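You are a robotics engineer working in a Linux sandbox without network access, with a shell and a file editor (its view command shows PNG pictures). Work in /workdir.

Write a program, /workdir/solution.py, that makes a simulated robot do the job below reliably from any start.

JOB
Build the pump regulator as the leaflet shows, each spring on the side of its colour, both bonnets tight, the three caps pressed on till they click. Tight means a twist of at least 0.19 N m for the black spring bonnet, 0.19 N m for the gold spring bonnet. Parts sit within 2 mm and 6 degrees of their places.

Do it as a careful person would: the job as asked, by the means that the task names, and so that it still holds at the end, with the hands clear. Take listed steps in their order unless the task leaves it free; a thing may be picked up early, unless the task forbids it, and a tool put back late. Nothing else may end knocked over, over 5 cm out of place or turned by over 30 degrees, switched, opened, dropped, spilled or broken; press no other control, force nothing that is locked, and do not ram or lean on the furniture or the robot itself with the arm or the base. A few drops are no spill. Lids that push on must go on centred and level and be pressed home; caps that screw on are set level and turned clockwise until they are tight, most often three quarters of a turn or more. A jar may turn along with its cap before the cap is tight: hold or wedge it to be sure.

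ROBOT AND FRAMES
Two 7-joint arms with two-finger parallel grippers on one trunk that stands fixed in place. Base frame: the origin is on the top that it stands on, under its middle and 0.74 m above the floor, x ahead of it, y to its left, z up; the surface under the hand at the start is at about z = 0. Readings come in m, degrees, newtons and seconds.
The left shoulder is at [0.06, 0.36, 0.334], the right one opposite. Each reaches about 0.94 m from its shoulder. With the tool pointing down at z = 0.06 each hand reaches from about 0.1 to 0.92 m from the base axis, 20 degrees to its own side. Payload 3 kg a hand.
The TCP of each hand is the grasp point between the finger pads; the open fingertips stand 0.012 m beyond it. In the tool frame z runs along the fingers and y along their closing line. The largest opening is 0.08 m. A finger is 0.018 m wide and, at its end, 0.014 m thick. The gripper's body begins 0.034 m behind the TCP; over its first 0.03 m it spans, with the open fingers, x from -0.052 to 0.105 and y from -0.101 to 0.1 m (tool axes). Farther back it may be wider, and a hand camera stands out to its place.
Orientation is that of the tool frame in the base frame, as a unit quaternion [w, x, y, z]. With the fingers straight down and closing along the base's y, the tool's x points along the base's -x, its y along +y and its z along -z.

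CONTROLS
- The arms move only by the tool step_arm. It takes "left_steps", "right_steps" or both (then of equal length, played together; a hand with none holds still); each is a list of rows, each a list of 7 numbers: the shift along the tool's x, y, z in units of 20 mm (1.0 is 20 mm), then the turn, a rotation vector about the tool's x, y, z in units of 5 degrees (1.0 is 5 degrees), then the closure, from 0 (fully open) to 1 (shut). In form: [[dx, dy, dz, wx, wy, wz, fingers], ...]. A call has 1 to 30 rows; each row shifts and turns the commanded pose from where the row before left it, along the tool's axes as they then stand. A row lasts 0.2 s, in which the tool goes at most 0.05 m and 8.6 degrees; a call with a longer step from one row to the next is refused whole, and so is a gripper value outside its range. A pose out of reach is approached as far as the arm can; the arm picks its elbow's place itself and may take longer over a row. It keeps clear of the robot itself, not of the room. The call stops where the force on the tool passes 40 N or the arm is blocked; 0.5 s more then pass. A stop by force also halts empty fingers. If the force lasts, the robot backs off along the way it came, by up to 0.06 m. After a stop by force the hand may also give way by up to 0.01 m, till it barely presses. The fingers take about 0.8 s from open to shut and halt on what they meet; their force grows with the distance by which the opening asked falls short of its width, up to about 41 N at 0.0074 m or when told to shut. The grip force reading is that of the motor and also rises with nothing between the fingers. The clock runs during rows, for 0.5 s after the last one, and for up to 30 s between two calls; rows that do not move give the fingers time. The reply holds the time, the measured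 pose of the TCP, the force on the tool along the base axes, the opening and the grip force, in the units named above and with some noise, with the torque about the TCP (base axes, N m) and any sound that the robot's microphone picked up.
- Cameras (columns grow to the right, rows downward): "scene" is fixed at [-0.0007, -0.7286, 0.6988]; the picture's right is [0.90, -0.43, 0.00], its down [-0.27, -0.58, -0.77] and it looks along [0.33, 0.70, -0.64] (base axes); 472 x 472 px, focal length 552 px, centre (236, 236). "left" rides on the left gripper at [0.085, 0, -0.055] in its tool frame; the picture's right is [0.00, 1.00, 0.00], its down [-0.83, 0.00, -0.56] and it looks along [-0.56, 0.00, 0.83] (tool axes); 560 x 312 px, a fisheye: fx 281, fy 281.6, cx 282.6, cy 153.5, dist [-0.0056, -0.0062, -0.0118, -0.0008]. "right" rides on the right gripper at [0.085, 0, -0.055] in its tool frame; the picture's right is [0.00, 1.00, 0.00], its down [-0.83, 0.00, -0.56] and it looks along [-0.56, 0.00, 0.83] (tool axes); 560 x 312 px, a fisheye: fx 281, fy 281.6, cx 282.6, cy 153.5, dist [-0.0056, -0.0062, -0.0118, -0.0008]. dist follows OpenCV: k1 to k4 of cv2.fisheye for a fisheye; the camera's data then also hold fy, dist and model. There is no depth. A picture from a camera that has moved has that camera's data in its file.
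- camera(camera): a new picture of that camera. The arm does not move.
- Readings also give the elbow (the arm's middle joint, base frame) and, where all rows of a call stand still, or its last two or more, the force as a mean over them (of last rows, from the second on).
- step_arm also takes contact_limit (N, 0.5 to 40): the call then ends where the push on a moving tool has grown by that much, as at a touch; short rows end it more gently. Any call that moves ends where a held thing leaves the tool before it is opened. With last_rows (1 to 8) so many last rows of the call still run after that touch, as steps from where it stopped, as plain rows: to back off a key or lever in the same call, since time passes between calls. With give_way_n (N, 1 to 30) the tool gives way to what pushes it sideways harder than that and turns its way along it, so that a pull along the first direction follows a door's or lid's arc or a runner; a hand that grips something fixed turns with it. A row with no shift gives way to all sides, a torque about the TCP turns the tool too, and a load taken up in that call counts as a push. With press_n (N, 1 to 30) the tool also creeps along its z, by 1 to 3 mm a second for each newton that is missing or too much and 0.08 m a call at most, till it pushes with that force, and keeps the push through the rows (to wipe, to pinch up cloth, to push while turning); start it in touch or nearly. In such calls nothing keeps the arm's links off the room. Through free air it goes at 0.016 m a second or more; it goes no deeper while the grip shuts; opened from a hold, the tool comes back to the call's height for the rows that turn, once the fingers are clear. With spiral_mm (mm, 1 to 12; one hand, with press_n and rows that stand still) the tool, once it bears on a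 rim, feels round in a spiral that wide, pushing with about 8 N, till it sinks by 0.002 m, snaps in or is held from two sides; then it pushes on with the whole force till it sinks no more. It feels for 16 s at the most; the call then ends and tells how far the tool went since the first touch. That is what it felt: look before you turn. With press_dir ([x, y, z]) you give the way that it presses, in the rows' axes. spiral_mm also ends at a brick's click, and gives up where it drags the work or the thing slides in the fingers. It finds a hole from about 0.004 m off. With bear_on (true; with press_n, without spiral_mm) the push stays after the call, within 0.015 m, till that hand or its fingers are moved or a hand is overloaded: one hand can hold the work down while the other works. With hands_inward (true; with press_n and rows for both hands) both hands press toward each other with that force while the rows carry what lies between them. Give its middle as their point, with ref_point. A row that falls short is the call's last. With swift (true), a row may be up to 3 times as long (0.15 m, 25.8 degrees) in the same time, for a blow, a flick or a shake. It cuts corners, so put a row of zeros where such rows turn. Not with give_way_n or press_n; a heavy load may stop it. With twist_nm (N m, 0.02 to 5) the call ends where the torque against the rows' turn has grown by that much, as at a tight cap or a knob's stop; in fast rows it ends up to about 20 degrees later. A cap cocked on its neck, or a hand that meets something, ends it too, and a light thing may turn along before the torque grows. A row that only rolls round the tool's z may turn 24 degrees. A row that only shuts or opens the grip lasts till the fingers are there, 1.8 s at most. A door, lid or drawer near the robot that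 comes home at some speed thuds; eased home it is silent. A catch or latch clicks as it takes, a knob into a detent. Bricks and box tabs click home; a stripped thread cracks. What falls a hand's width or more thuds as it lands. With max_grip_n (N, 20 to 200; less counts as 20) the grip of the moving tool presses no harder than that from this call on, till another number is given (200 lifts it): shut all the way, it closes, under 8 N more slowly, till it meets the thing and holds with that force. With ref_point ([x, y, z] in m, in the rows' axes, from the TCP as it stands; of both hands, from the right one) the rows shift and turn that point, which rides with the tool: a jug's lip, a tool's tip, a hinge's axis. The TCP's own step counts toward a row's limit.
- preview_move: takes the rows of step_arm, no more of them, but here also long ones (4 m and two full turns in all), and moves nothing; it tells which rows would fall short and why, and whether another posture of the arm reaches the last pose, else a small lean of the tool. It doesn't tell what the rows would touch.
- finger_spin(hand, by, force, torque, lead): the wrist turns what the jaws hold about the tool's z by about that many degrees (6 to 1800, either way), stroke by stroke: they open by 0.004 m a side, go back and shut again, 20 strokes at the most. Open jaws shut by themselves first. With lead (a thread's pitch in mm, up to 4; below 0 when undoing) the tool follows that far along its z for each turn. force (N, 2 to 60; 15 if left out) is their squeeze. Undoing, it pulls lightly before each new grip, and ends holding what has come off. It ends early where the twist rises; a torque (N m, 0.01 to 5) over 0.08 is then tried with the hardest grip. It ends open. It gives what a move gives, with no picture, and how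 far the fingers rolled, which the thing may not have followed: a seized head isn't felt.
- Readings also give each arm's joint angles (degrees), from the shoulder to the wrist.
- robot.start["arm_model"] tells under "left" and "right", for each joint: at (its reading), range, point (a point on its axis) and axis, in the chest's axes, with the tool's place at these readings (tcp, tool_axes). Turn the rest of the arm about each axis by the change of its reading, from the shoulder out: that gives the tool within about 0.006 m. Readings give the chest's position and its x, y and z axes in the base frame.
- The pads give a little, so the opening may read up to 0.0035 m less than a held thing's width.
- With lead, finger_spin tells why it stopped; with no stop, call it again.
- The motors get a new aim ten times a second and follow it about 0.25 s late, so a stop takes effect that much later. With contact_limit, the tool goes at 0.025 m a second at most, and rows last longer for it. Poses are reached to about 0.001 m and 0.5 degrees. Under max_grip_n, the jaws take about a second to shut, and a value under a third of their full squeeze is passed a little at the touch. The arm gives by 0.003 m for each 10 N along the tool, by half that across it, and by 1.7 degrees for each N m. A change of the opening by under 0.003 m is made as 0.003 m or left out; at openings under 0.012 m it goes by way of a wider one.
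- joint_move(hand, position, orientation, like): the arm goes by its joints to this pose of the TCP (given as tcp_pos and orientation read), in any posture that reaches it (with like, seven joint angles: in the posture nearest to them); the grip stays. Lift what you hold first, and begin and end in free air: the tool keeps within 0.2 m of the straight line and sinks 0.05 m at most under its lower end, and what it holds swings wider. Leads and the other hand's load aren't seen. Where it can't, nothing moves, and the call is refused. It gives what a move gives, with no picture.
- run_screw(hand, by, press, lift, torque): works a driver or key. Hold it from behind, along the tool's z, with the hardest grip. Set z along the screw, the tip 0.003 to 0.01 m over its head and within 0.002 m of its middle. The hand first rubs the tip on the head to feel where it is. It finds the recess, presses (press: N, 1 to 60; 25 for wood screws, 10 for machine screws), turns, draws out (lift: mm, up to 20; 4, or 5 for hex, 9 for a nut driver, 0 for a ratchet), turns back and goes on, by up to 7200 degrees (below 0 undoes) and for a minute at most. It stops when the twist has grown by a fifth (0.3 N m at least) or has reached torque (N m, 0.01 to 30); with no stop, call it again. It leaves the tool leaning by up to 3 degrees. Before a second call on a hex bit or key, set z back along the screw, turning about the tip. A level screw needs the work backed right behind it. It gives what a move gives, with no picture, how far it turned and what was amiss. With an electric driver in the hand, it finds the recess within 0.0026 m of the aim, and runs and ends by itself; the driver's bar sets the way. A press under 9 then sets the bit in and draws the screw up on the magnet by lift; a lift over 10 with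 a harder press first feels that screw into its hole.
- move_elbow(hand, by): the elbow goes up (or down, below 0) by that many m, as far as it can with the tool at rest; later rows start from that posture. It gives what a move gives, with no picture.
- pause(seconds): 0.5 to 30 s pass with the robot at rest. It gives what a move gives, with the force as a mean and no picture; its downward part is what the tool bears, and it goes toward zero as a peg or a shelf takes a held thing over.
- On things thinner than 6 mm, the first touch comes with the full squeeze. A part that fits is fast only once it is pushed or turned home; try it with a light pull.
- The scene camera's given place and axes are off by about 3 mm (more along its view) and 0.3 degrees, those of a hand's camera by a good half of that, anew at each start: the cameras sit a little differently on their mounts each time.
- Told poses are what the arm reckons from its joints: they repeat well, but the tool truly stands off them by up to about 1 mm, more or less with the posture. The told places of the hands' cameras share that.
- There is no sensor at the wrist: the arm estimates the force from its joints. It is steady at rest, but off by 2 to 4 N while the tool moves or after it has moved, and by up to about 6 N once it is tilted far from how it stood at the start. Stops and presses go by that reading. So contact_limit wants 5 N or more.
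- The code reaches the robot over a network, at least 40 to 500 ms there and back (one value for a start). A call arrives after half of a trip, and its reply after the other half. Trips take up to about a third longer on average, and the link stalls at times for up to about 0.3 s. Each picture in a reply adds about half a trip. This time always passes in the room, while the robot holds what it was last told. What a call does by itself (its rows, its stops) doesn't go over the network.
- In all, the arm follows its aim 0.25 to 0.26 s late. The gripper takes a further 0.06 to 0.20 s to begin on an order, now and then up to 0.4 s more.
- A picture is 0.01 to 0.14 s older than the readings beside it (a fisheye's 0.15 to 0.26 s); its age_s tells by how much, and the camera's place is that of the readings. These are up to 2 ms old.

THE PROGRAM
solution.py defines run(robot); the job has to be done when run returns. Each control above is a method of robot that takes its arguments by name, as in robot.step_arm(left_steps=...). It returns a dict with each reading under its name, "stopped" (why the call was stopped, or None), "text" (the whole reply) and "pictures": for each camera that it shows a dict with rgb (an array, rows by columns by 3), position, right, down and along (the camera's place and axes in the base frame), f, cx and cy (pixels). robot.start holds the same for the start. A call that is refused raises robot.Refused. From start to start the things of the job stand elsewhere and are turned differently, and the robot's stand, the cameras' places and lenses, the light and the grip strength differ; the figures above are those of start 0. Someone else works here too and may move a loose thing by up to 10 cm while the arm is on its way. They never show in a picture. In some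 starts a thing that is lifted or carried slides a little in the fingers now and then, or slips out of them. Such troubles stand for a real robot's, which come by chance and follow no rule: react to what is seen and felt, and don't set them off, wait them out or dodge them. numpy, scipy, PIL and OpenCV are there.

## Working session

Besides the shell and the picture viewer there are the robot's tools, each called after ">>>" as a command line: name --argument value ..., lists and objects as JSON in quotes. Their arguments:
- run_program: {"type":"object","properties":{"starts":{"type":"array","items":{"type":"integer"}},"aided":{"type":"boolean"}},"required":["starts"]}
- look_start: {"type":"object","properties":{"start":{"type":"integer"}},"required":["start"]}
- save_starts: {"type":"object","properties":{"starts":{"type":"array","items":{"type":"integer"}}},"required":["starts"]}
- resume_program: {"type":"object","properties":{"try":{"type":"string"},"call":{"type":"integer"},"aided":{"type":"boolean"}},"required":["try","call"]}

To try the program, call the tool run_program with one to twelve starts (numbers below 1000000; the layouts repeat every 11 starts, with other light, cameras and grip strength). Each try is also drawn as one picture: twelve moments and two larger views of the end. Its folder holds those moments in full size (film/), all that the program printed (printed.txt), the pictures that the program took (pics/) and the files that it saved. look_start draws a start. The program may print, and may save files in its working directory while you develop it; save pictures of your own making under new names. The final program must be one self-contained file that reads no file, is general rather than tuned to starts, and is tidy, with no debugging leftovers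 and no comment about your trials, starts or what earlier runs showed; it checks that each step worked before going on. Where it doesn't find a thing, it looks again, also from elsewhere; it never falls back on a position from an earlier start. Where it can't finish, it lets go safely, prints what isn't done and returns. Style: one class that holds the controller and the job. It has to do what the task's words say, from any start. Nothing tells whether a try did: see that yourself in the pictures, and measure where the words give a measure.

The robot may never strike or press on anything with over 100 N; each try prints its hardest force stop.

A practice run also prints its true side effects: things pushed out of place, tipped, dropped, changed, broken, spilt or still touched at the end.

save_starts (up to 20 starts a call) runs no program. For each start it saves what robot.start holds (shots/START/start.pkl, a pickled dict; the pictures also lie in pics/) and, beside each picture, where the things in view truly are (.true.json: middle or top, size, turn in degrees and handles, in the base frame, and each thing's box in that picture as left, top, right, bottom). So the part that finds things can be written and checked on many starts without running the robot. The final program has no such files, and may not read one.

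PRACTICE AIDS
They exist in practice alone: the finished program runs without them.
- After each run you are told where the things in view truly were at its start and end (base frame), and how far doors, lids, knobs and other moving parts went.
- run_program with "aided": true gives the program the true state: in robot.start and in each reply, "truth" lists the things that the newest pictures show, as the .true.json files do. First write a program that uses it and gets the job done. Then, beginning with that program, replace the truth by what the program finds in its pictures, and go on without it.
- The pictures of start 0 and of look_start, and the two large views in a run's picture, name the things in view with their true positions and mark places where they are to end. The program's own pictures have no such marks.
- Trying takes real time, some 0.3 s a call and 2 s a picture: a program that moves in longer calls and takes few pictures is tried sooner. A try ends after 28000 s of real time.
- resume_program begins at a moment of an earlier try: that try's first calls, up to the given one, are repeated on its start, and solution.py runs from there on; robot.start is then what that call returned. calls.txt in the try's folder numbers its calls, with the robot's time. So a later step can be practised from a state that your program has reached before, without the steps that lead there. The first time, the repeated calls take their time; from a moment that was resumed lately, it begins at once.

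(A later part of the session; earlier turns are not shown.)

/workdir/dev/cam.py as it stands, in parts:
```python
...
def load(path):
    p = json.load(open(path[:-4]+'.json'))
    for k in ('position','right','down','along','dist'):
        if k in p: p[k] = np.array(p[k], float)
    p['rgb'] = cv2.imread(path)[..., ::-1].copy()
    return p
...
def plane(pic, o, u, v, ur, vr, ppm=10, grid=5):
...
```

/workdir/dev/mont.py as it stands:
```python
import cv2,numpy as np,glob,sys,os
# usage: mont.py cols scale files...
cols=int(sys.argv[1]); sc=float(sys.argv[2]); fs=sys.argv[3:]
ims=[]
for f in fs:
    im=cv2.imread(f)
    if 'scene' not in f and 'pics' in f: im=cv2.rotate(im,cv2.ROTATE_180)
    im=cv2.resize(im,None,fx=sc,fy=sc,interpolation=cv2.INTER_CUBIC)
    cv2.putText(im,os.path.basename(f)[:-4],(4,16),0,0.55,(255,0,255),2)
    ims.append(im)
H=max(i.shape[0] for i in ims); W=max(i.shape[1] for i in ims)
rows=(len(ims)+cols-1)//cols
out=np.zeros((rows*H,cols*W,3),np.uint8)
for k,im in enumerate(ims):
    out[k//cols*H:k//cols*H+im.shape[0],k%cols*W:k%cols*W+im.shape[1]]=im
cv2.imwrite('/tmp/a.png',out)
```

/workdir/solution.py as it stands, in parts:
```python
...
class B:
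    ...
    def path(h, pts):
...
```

View /workdir/start0/pics/000_scene.png

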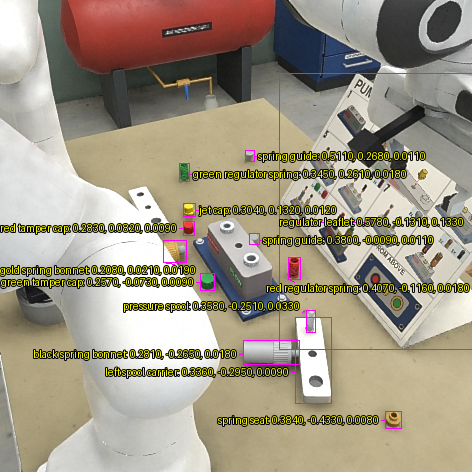

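```bash
cd /workdir; python3 dev/mont.py 3 1 $(ls runs/009_start14/pics/*.png | grep -v scene | tail -10); python3 -c "
import json
for t in json.load(open('runs/009_start14/truth.json')): print(t)
"; ls runs/009_start14 runs/009_start14/pics; cat runs/009_start14/pics/$(ls runs/009_start14/pics | grep json | tail -1)
```

```text
{'name': 'pressure spool', 'centre': [0.259, -0.068, 0.033], 'size': [0.012, 0.012, 0.053], 'yaw': -85.0, 'tilt': 0, 'foot_top_z': [0.006, 0.059]}
{'name': 'spring seat', 'centre': [0.228, 0.122, 0.008], 'size': [0.021, 0.021, 0.015], 'yaw': -83.0, 'tilt': 0, 'foot_top_z': [0.0, 0.015]}
{'name': 'red regulator spring', 'centre': [0.41, -0.045, 0.018], 'size': [0.02, 0.02, 0.036], 'yaw': 111.0, 'tilt': 0, 'foot_top_z': [0.0, 0.036]}
{'name': 'spring guide', 'centre': [0.323, -0.289, 0.011], 'size': [0.021, 0.021, 0.021], 'yaw': 54.0, 'tilt': 0, 'foot_top_z': [0.0, 0.021]}
{'name': 'flow spool', 'centre': [0.296, 0.258, 0.027], 'size': [0.015, 0.015, 0.053], 'yaw': 115.0, 'tilt': 0, 'foot_top_z': [0.0, 0.053]}
{'name': 'spring seat', 'centre': [0.202, -0.202, 0.008], 'size': [0.021, 0.021, 0.015], 'yaw': -116.0, 'tilt': 0, 'foot_top_z': [0.0, 0.015]}
{'name': 'green regulator spring', 'centre': [0.176, 0.069, 0.018], 'size': [0.02, 0.02, 0.036], 'yaw': -104.0, 'tilt': 0, 'foot_top_z': [0.0, 0.036]}
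{'name': 'spring guide', 'centre': [0.478, 0.278, 0.011], 'size': [0.021, 0.021, 0.021], 'yaw': 43.0, 'tilt': 0, 'foot_top_z': [0.0, 0.021]}
{'name': 'damping jet', 'centre': [0.155, 0.019, 0.009], 'size': [0.013, 0.013, 0.018], 'yaw': -60.0, 'tilt': 0, 'foot_top_z': [0.0, 0.018]}
{'name': 'black spring bonnet', 'centre': [0.401, -0.235, 0.017], 'size': [0.035, 0.035, 0.084], 'yaw': -135.0, 'tilt': 89, 'foot_top_z': [-0.001, 0.036]}
{'name': 'red tamper cap', 'centre': [0.368, 0.312, 0.009], 'size': [0.021, 0.021, 0.018], 'yaw': 65.0, 'tilt': 0, 'foot_top_z': [0.0, 0.018]}
{'name': 'gold spring bonnet', 'centre': [0.094, 0.179, 0.019], 'size': [0.039, 0.039, 0.084], 'yaw': -101.0, 'tilt': 89, 'foot_top_z': [-0.001, 0.04]}
{'name': 'green tamper cap', 'centre': [0.195, -0.09, 0.009], 'size': [0.025, 0.025, 0.018], 'yaw': 111.0, 'tilt': 0, 'foot_top_z': [0.0, 0.018]}
{'name': 'jet cap', 'centre': [0.118, 0.008, 0.012], 'size': [0.024, 0.024, 0.023], 'yaw': 10.0, 'tilt': 0, 'foot_top_z': [0.0, 0.023]}
{'name': 'regulator leaflet', 'centre': [0.56, 0.029, 0.133], 'size': [0.42, 0.193, 0.265], 'yaw': -91.0, 'tilt': 0, 'foot_top_z': [0.0, 0.265]}
{'name': 'left spool carrier', 'centre': [0.263, -0.118, 0.009], 'size': [0.15, 0.04, 0.018], 'yaw': -85.0, 'tilt': 0, 'foot_top_z': [0.0, 0.018]}
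{'name': 'valve coil', 'centre': [0.364, -0.76, 0.022], 'size': [0.036, 0.063, 0.044], 'yaw': -90.0, 'tilt': 0, 'foot_top_z': [0.0, 0.044]}
{'name': 'right spool carrier', 'centre': [0.23, 0.37, 0.009], 'size': [0.15, 0.04, 0.018], 'yaw': -90.0, 'tilt': 0, 'foot_top_z': [0.0, 0.018]}
runs/009_start14:
calls.txt
film
film.png
pics
printed.txt
solution.py
truth.json

runs/009_start14/pics:
000_left.json
000_left.png
000_right.json
000_right.png
000_scene.json
000_scene.png
005_right.json
005_right.png
008_right.json
008_right.png
010_right.json
010_right.png
013_right.json
013_right.png
015_right.json
015_right.png
019_left.json
019_left.png
022_left.json
022_left.png
024_left.json
024_left.png
027_left.json
027_left.png
029_left.json
029_left.png
{"position": [0.4843, 0.4227, 0.3237], "right": [0.0164, -0.9999, 0.0], "down": [-0.8248, -0.0135, 0.5653], "along": [-0.5652, -0.0093, -0.8249], "f": 281.0, "cx": 282.6, "cy": 153.5, "fy": 281.6, "dist": [-0.0056, -0.0062, -0.0118, -0.0008], "model": "fisheye", "age_s": 0.19}
```

View /tmp/a.png

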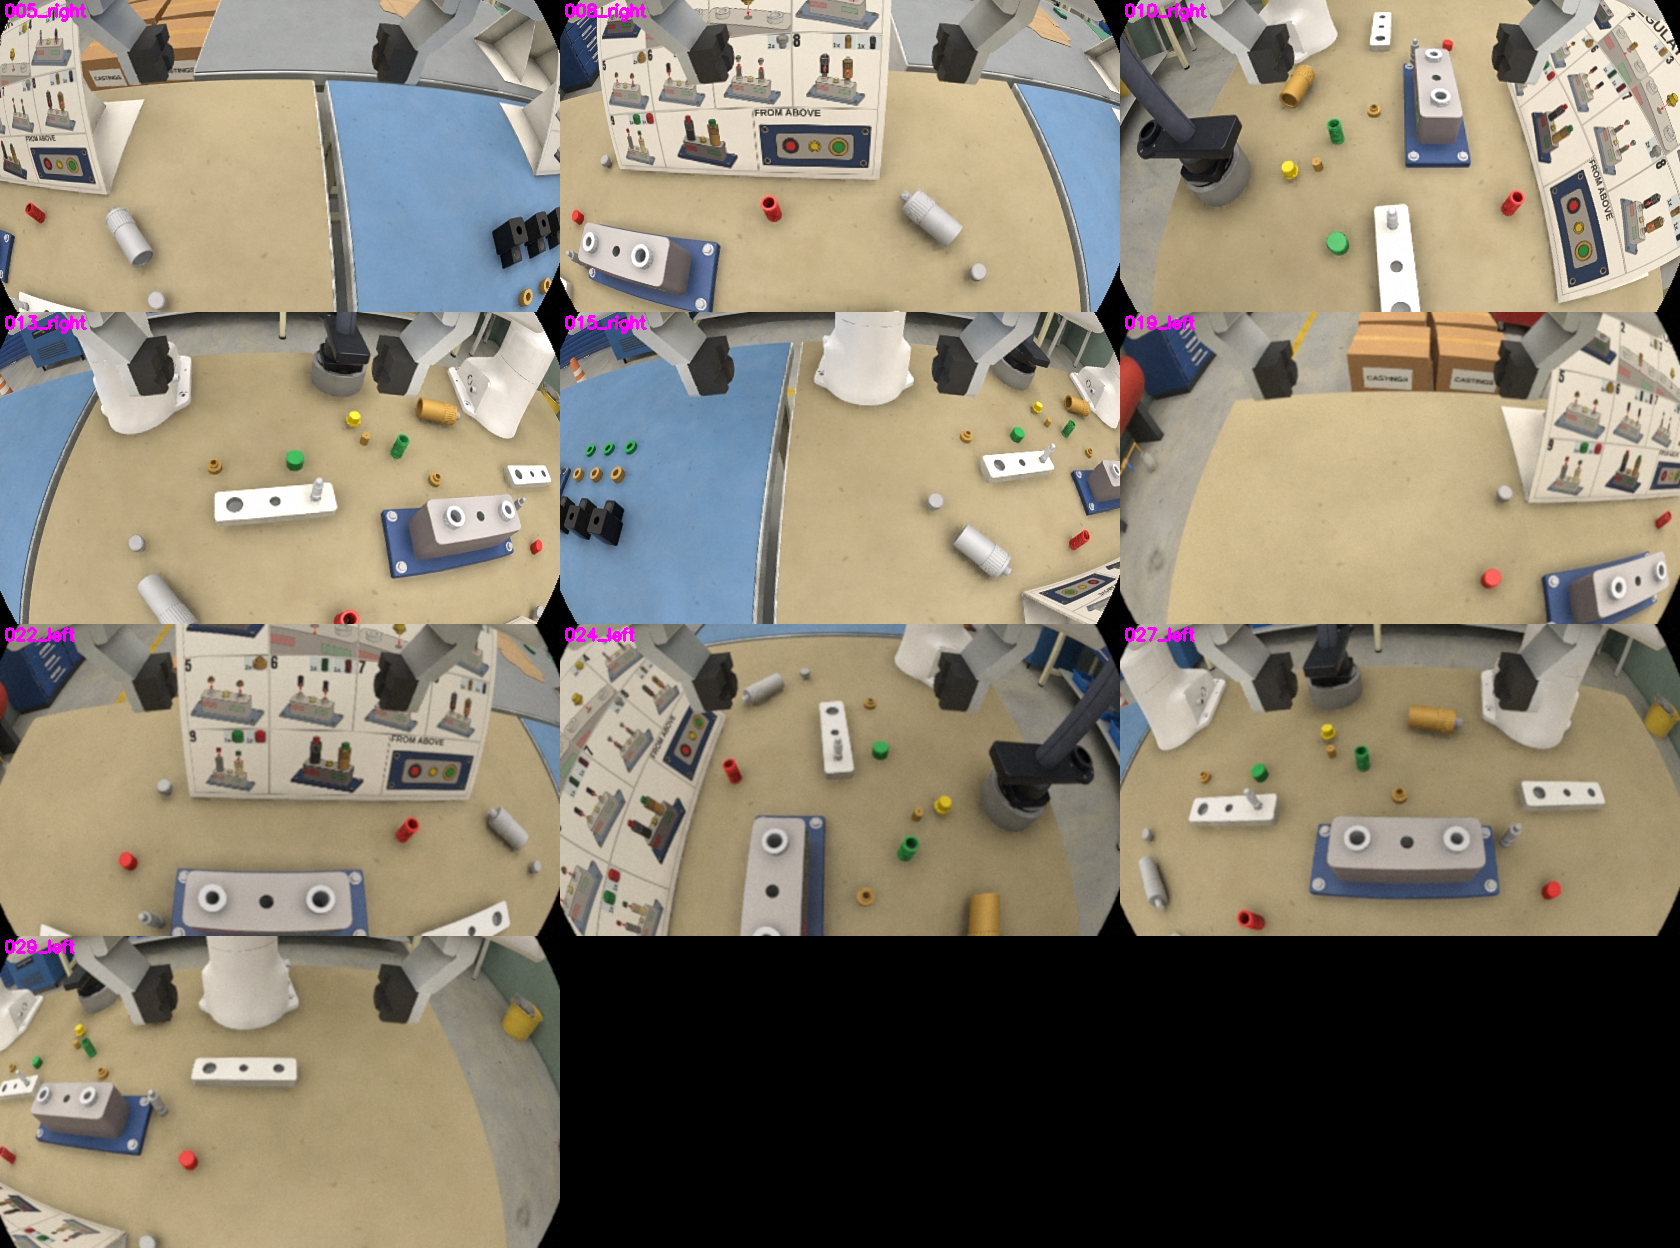

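```bash
cd /workdir; cat > dev/lay.py <<'E'
import json,cv2,numpy as np,sys
sys.path.insert(0,'dev')
ims=[]
for L in range(11):
    s=[k for k in range(14,25) if k%11==L][0]
    T=json.load(open(f'runs/009_start{s}/truth.json'))
    im=np.full((330,560,3),255,np.uint8)
    def P(x,y): return (int(280-y*480),int(310-x*480))
    for y in(.36,-.36): cv2.rectangle(im,P(.132,y+.095),P(-.1,y-.095),(150,150,150),1)
    cv2.circle(im,P(0,0),24,(100,100,100),1)
    for t in T:
        c=t['centre']; n=t['name']
        if abs(c[1])>.6: continue
        col=(0,0,255) if 'red' in n else (0,150,0) if 'green' in n else (0,180,220) if 'jet' in n or 'gold' in n or 'seat' in n else (80,80,80)
        if 'carrier' in n or 'leaflet' in n or 'bonnet' in n:
            a=np.radians(t['yaw']); u=np.array([np.cos(a),np.sin(a)]); v=np.array([-u[1],u[0]])
            l,w=(t['size'][0],t['size'][1]) if 'bonnet' not in n else (.084,t['size'][0])
            cv2.polylines(im,[np.array([P(*(c[:2]+i*l/2*u+j*w/2*v)) for i,j in((1,1),(1,-1),(-1,-1),(-1,1))])],True,col,1)
            if 'bonnet' in n: cv2.circle(im,P(*(c[:2]+.042*u)),2,col,-1)
        else:
            cv2.circle(im,P(*c[:2]),int(t['size'][0]*240+.5),col,-1)
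            cv2.putText(im,{'pressure spool':'ps','flow spool':'fs','spring seat':'st','spring guide':'gd','damping jet':'j','jet cap':'jc'}.get(n,n.split()[-1][:3]),(P(*c[:2])[0]+6,P(*c[:2])[1]+3),0,.35,(0,0,0),1)
    cv2.putText(im,f'L{L}',(5,20),0,.7,(0,0,0),2); cv2.rectangle(im,(0,0),(559,329),(0,0,0),1)
    ims.append(im)
ims.append(np.full_like(im,255))
cv2.imwrite('/tmp/a.png',np.vstack([np.hstack(ims[i:i+3]) for i in range(0,12,3)]))
E
python3 dev/lay.py
```

```text
(no output)
```

View /tmp/a.png

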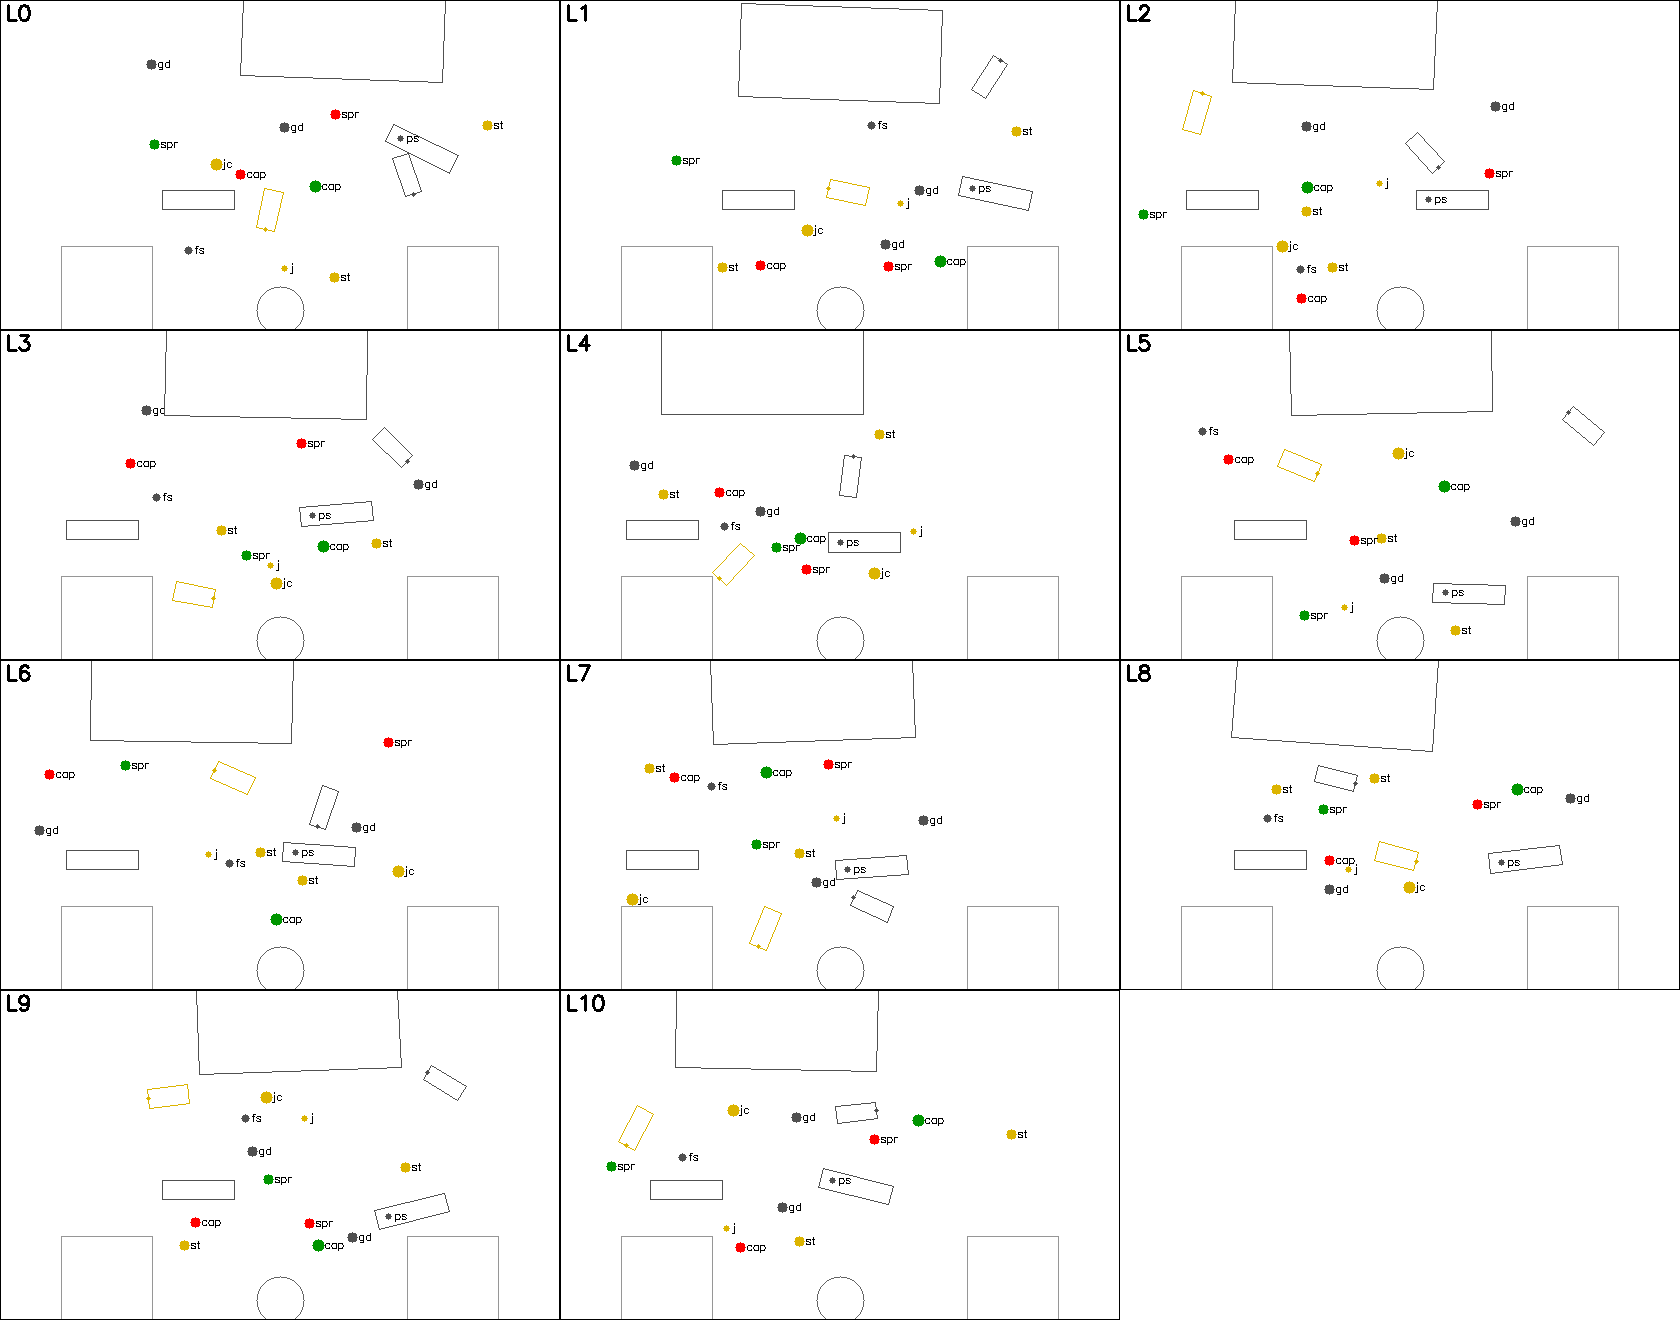

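```bash
cd /workdir; ls runs/005_start2/pics | grep png | tr '\n' ' '; python3 dev/mont.py 3 1.0 $(ls runs/005_start2/pics/0{27,29,3[4-9],4[0-2]}*.png); python3 -c "
import pickle
s=pickle.load(open('shots/0/start.pkl','rb'))
import pprint
pprint.pprint(s['arm_model']['left'],width=200,compact=True); print([k for k in s])
"
```

```text
000_left.png 000_right.png 000_scene.png 017_scene.png 023_scene.png 027_right.png 029_right.png 034_right.png 037_right.png 039_right.png 042_right.png 043_left.png {'at': [14.15, 12.06, 6.04, 98.16, -1.35, 69.88, 20.51],
 'axis': [[0.0, 0.0, -1.0], [0.2444, 0.9697, 0.0], [-0.2027, 0.0511, -0.9779], [0.3429, 0.9391, -0.022], [-0.8792, 0.3291, 0.3445], [0.3507, 0.9365, 0.0002], [0.0006, -0.0004, 1.0]],
 'point': [[0.06, 0.36, 0.0], [0.06, 0.36, 0.0], [0.124, 0.3439, 0.3091], [0.1997, 0.3158, 0.2919], [0.5646, 0.1813, 0.237], [0.5646, 0.1813, 0.237], [0.647, 0.1505, 0.13]],
 'range': [[-164.0, 164.0], [-99.0, 99.0], [-164.0, 164.0], [6.0, 174.0], [-164.0, 164.0], [-33.0, 179.0], [-209.0, 119.0]],
 'slides': [False, False, False, False, False, False, False],
 'tcp': [0.6469, 0.1505, 0.03],
 'tool_axes': [[-1.0, 0.0003, 0.0006], [0.0003, 1.0, 0.0004], [-0.0006, 0.0004, -1.0]]}
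['stopped', 'text', 't', 'left_tcp_pos', 'left_orientation', 'left_contact_force', 'left_torque', 'left_grip_width', 'left_grasp_force', 'left_joint angles', 'left_elbow', 'right_tcp_pos', 'right_orientation', 'right_contact_force', 'right_torque', 'right_grip_width', 'right_grasp_force', 'right_joint angles', 'right_elbow', 'chest position', 'chest axes', 'pictures', 'arm_model']
```

View /tmp/a.png

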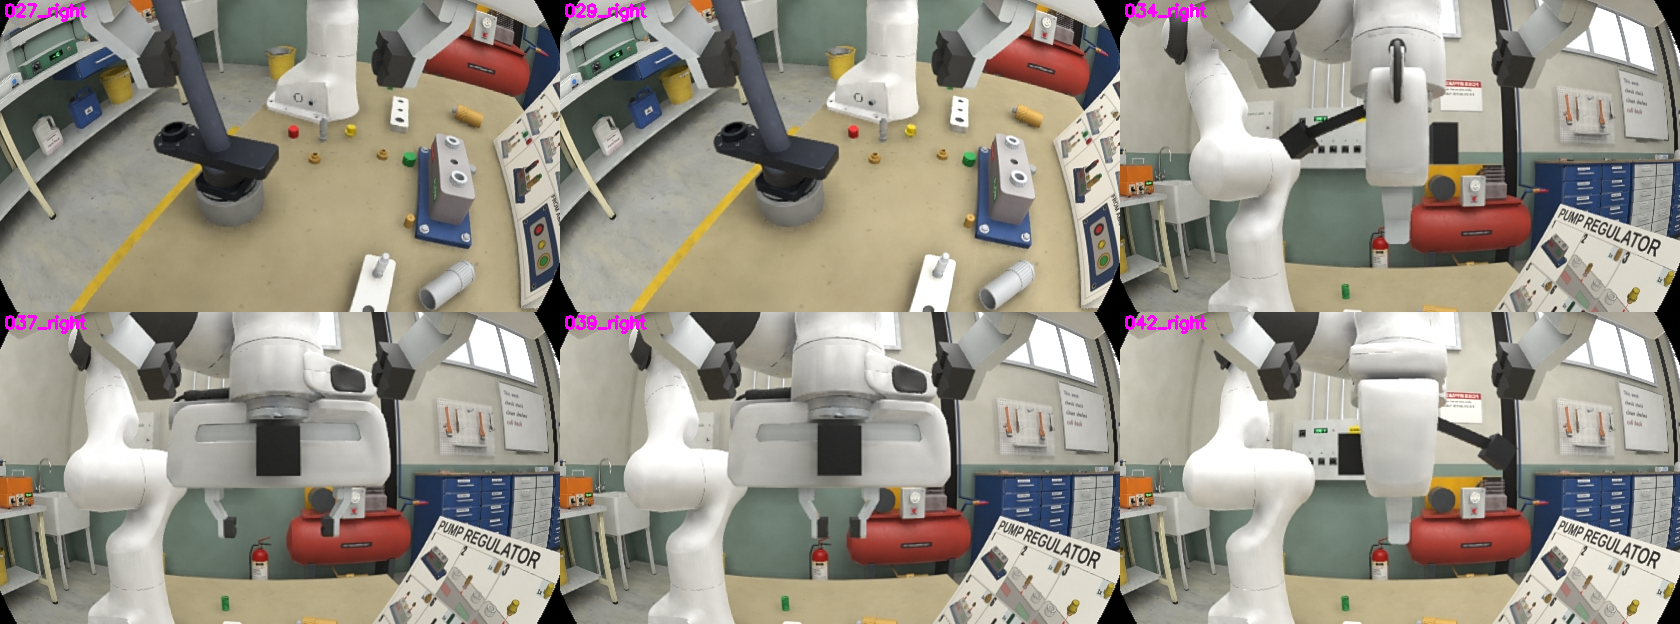

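```bash
cd /workdir; grep -n "" runs/005_start2/calls.txt | sed -n '28,46p' | cut -c1-200; grep -n "go left" runs/005_start2/printed.txt | tail -8 | cut -c1-160; sed -n '/^def run/,$p' runs/005_start2/solution.py | tail -22
```

```text
28:28 36.5 s camera
29:29 39.9 s step_arm
30:30 40.2 s camera
31:31 41.8 s step_arm
32:32 42.1 s camera
33:33 45.4 s step_arm
34:34 45.7 s camera
35:35 46.2 s camera
1:go left [0.35 0.55 0.35] err [ 0.7 -0.6  0.3] 0.0 F [1.2, 0.1, 0.6] w 0.08 None [] t 2.2
15:go left [0.198 0.535 0.06 ] err [-0.8 -0.4  0.1] 0.3 F [1.3, 1.5, -0.3] w 0.08 None [] t 14.9
17:go left [0.198 0.535 0.1  ] err [-0.1  0.2  0.5] 0.61 F [0.5, 1.1, 0.2] w 0.08 None [] t 16.0
25:go left [0.33 0.15 0.3 ] err [-1.3 -0.4 -1.3] 0.47 F [0.9, 1.3, 0.5] w 0.08 None [] t 33.8
27:go left [0.33 0.15 0.3 ] err [0.1 0.1 0.2] 0.47 F [1.1, 0.1, 0.0] w 0.08 None [] t 39.9
28:go left [0.33 0.15 0.3 ] err [0.3 0.3 0.2] 0.36 F [1.2, 0.3, -0.1] w 0.0196 None [] t 41.8
29:go left [0.33 0.15 0.3 ] err [ 0.4 -0.3  0. ] 0.36 F [0.8, 0.9, 0.4] w 0.0196 None [] t 45.4
    pv('left', [([0.198, 0.535, 0.2], DOWN), ([0.198, 0.535, 0.02], DOWN)])
    jm('left', [0.198, 0.535, 0.1], rz(90)@DOWN, [-37, 18, 4, 161, 126, -1, -70])
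    robot.camera(camera='scene')
    b.go('left', [0.198, 0.535, 0.06]); print(b.last['left_joint angles'])
    b.go('left', [0.198, 0.535, 0.1]); print(b.last['left_joint angles'])
    jm('left', [0.35, 0.55, 0.35], DOWN, [0, -20, 0, 135, 0, 60, 0])
    jm('left', [0.023, 0.205, 0.1], rz(90)@DOWN, [117, 18, -3, 165, 161, 3, 43])
    robot.camera(camera='scene')
    jm('left', [0.35, 0.55, 0.35], DOWN, [0, -20, 0, 135, 0, 60, 0])
    # post
    view('right', [0.0, 0.0, 0.1], 130, 20, 0.35)
    view('right', [0.0, 0.0, 0.3], 130, 50, 0.35)
    b.go('right', [0.4, -0.25, 0.3], rz(90)@DOWN)
    b.go('left', [0.33, 0.15, 0.3], DOWN)
    view('right', [0.33, 0.15, 0.35], 90, 56, 0.25)
    b.go('left', [0.33, 0.15, 0.3], rz(-90)@DOWN)
    robot.camera(camera='right')
    b.go('left', [0.33, 0.15, 0.3], rz(-90)@DOWN, g=0.75)
    robot.camera(camera='right')
    b.go('left', [0.33, 0.15, 0.3], rz(-180)@DOWN)
    robot.camera(camera='right')
    robot.camera(camera='left')
```

```bash
cd /workdir; python3 - <<'E'
import sys; sys.path.insert(0,'dev')
from cam import *
d='runs/005_start2/pics/'
a=plane(load(d+'034_right.png'),[0.33,0.15,0.3],[1,0,0],[0,0,1],(-120,80),(-20,230),ppm=2.6,grid=10)
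b=plane(load(d+'039_right.png'),[0.33,0.15,0.3],[1,0,0],[0,0,1],(-120,120),(-20,230),ppm=2.6,grid=10)
c=plane(load(d+'027_right.png'),[0,0,0],[1,0,0],[0,0,1],(-130,110),(-20,230),ppm=2.6,grid=10)
print(load(d+'027_right.png')['position'],load(d+'034_right.png')['position'])
cv2.imwrite('/tmp/a.png',np.hstack([a,b,c]))
d='runs/009_start14/pics/'
ims=[plane(load(d+f),[0,0,z],[1,0,0],[0,1,0],(-110,110),(-90,90),ppm=2.4,grid=10) for z in (0.04,0.1) for f in ('010_right.png','024_left.png','013_right.png')]
cv2.imwrite('/tmp/b.png',np.vstack([np.hstack(ims[:3]),np.hstack(ims[3:])]))
E
```

```text
[ 0.192  -0.2381  0.3098] [ 0.3287 -0.0996  0.3503]
```

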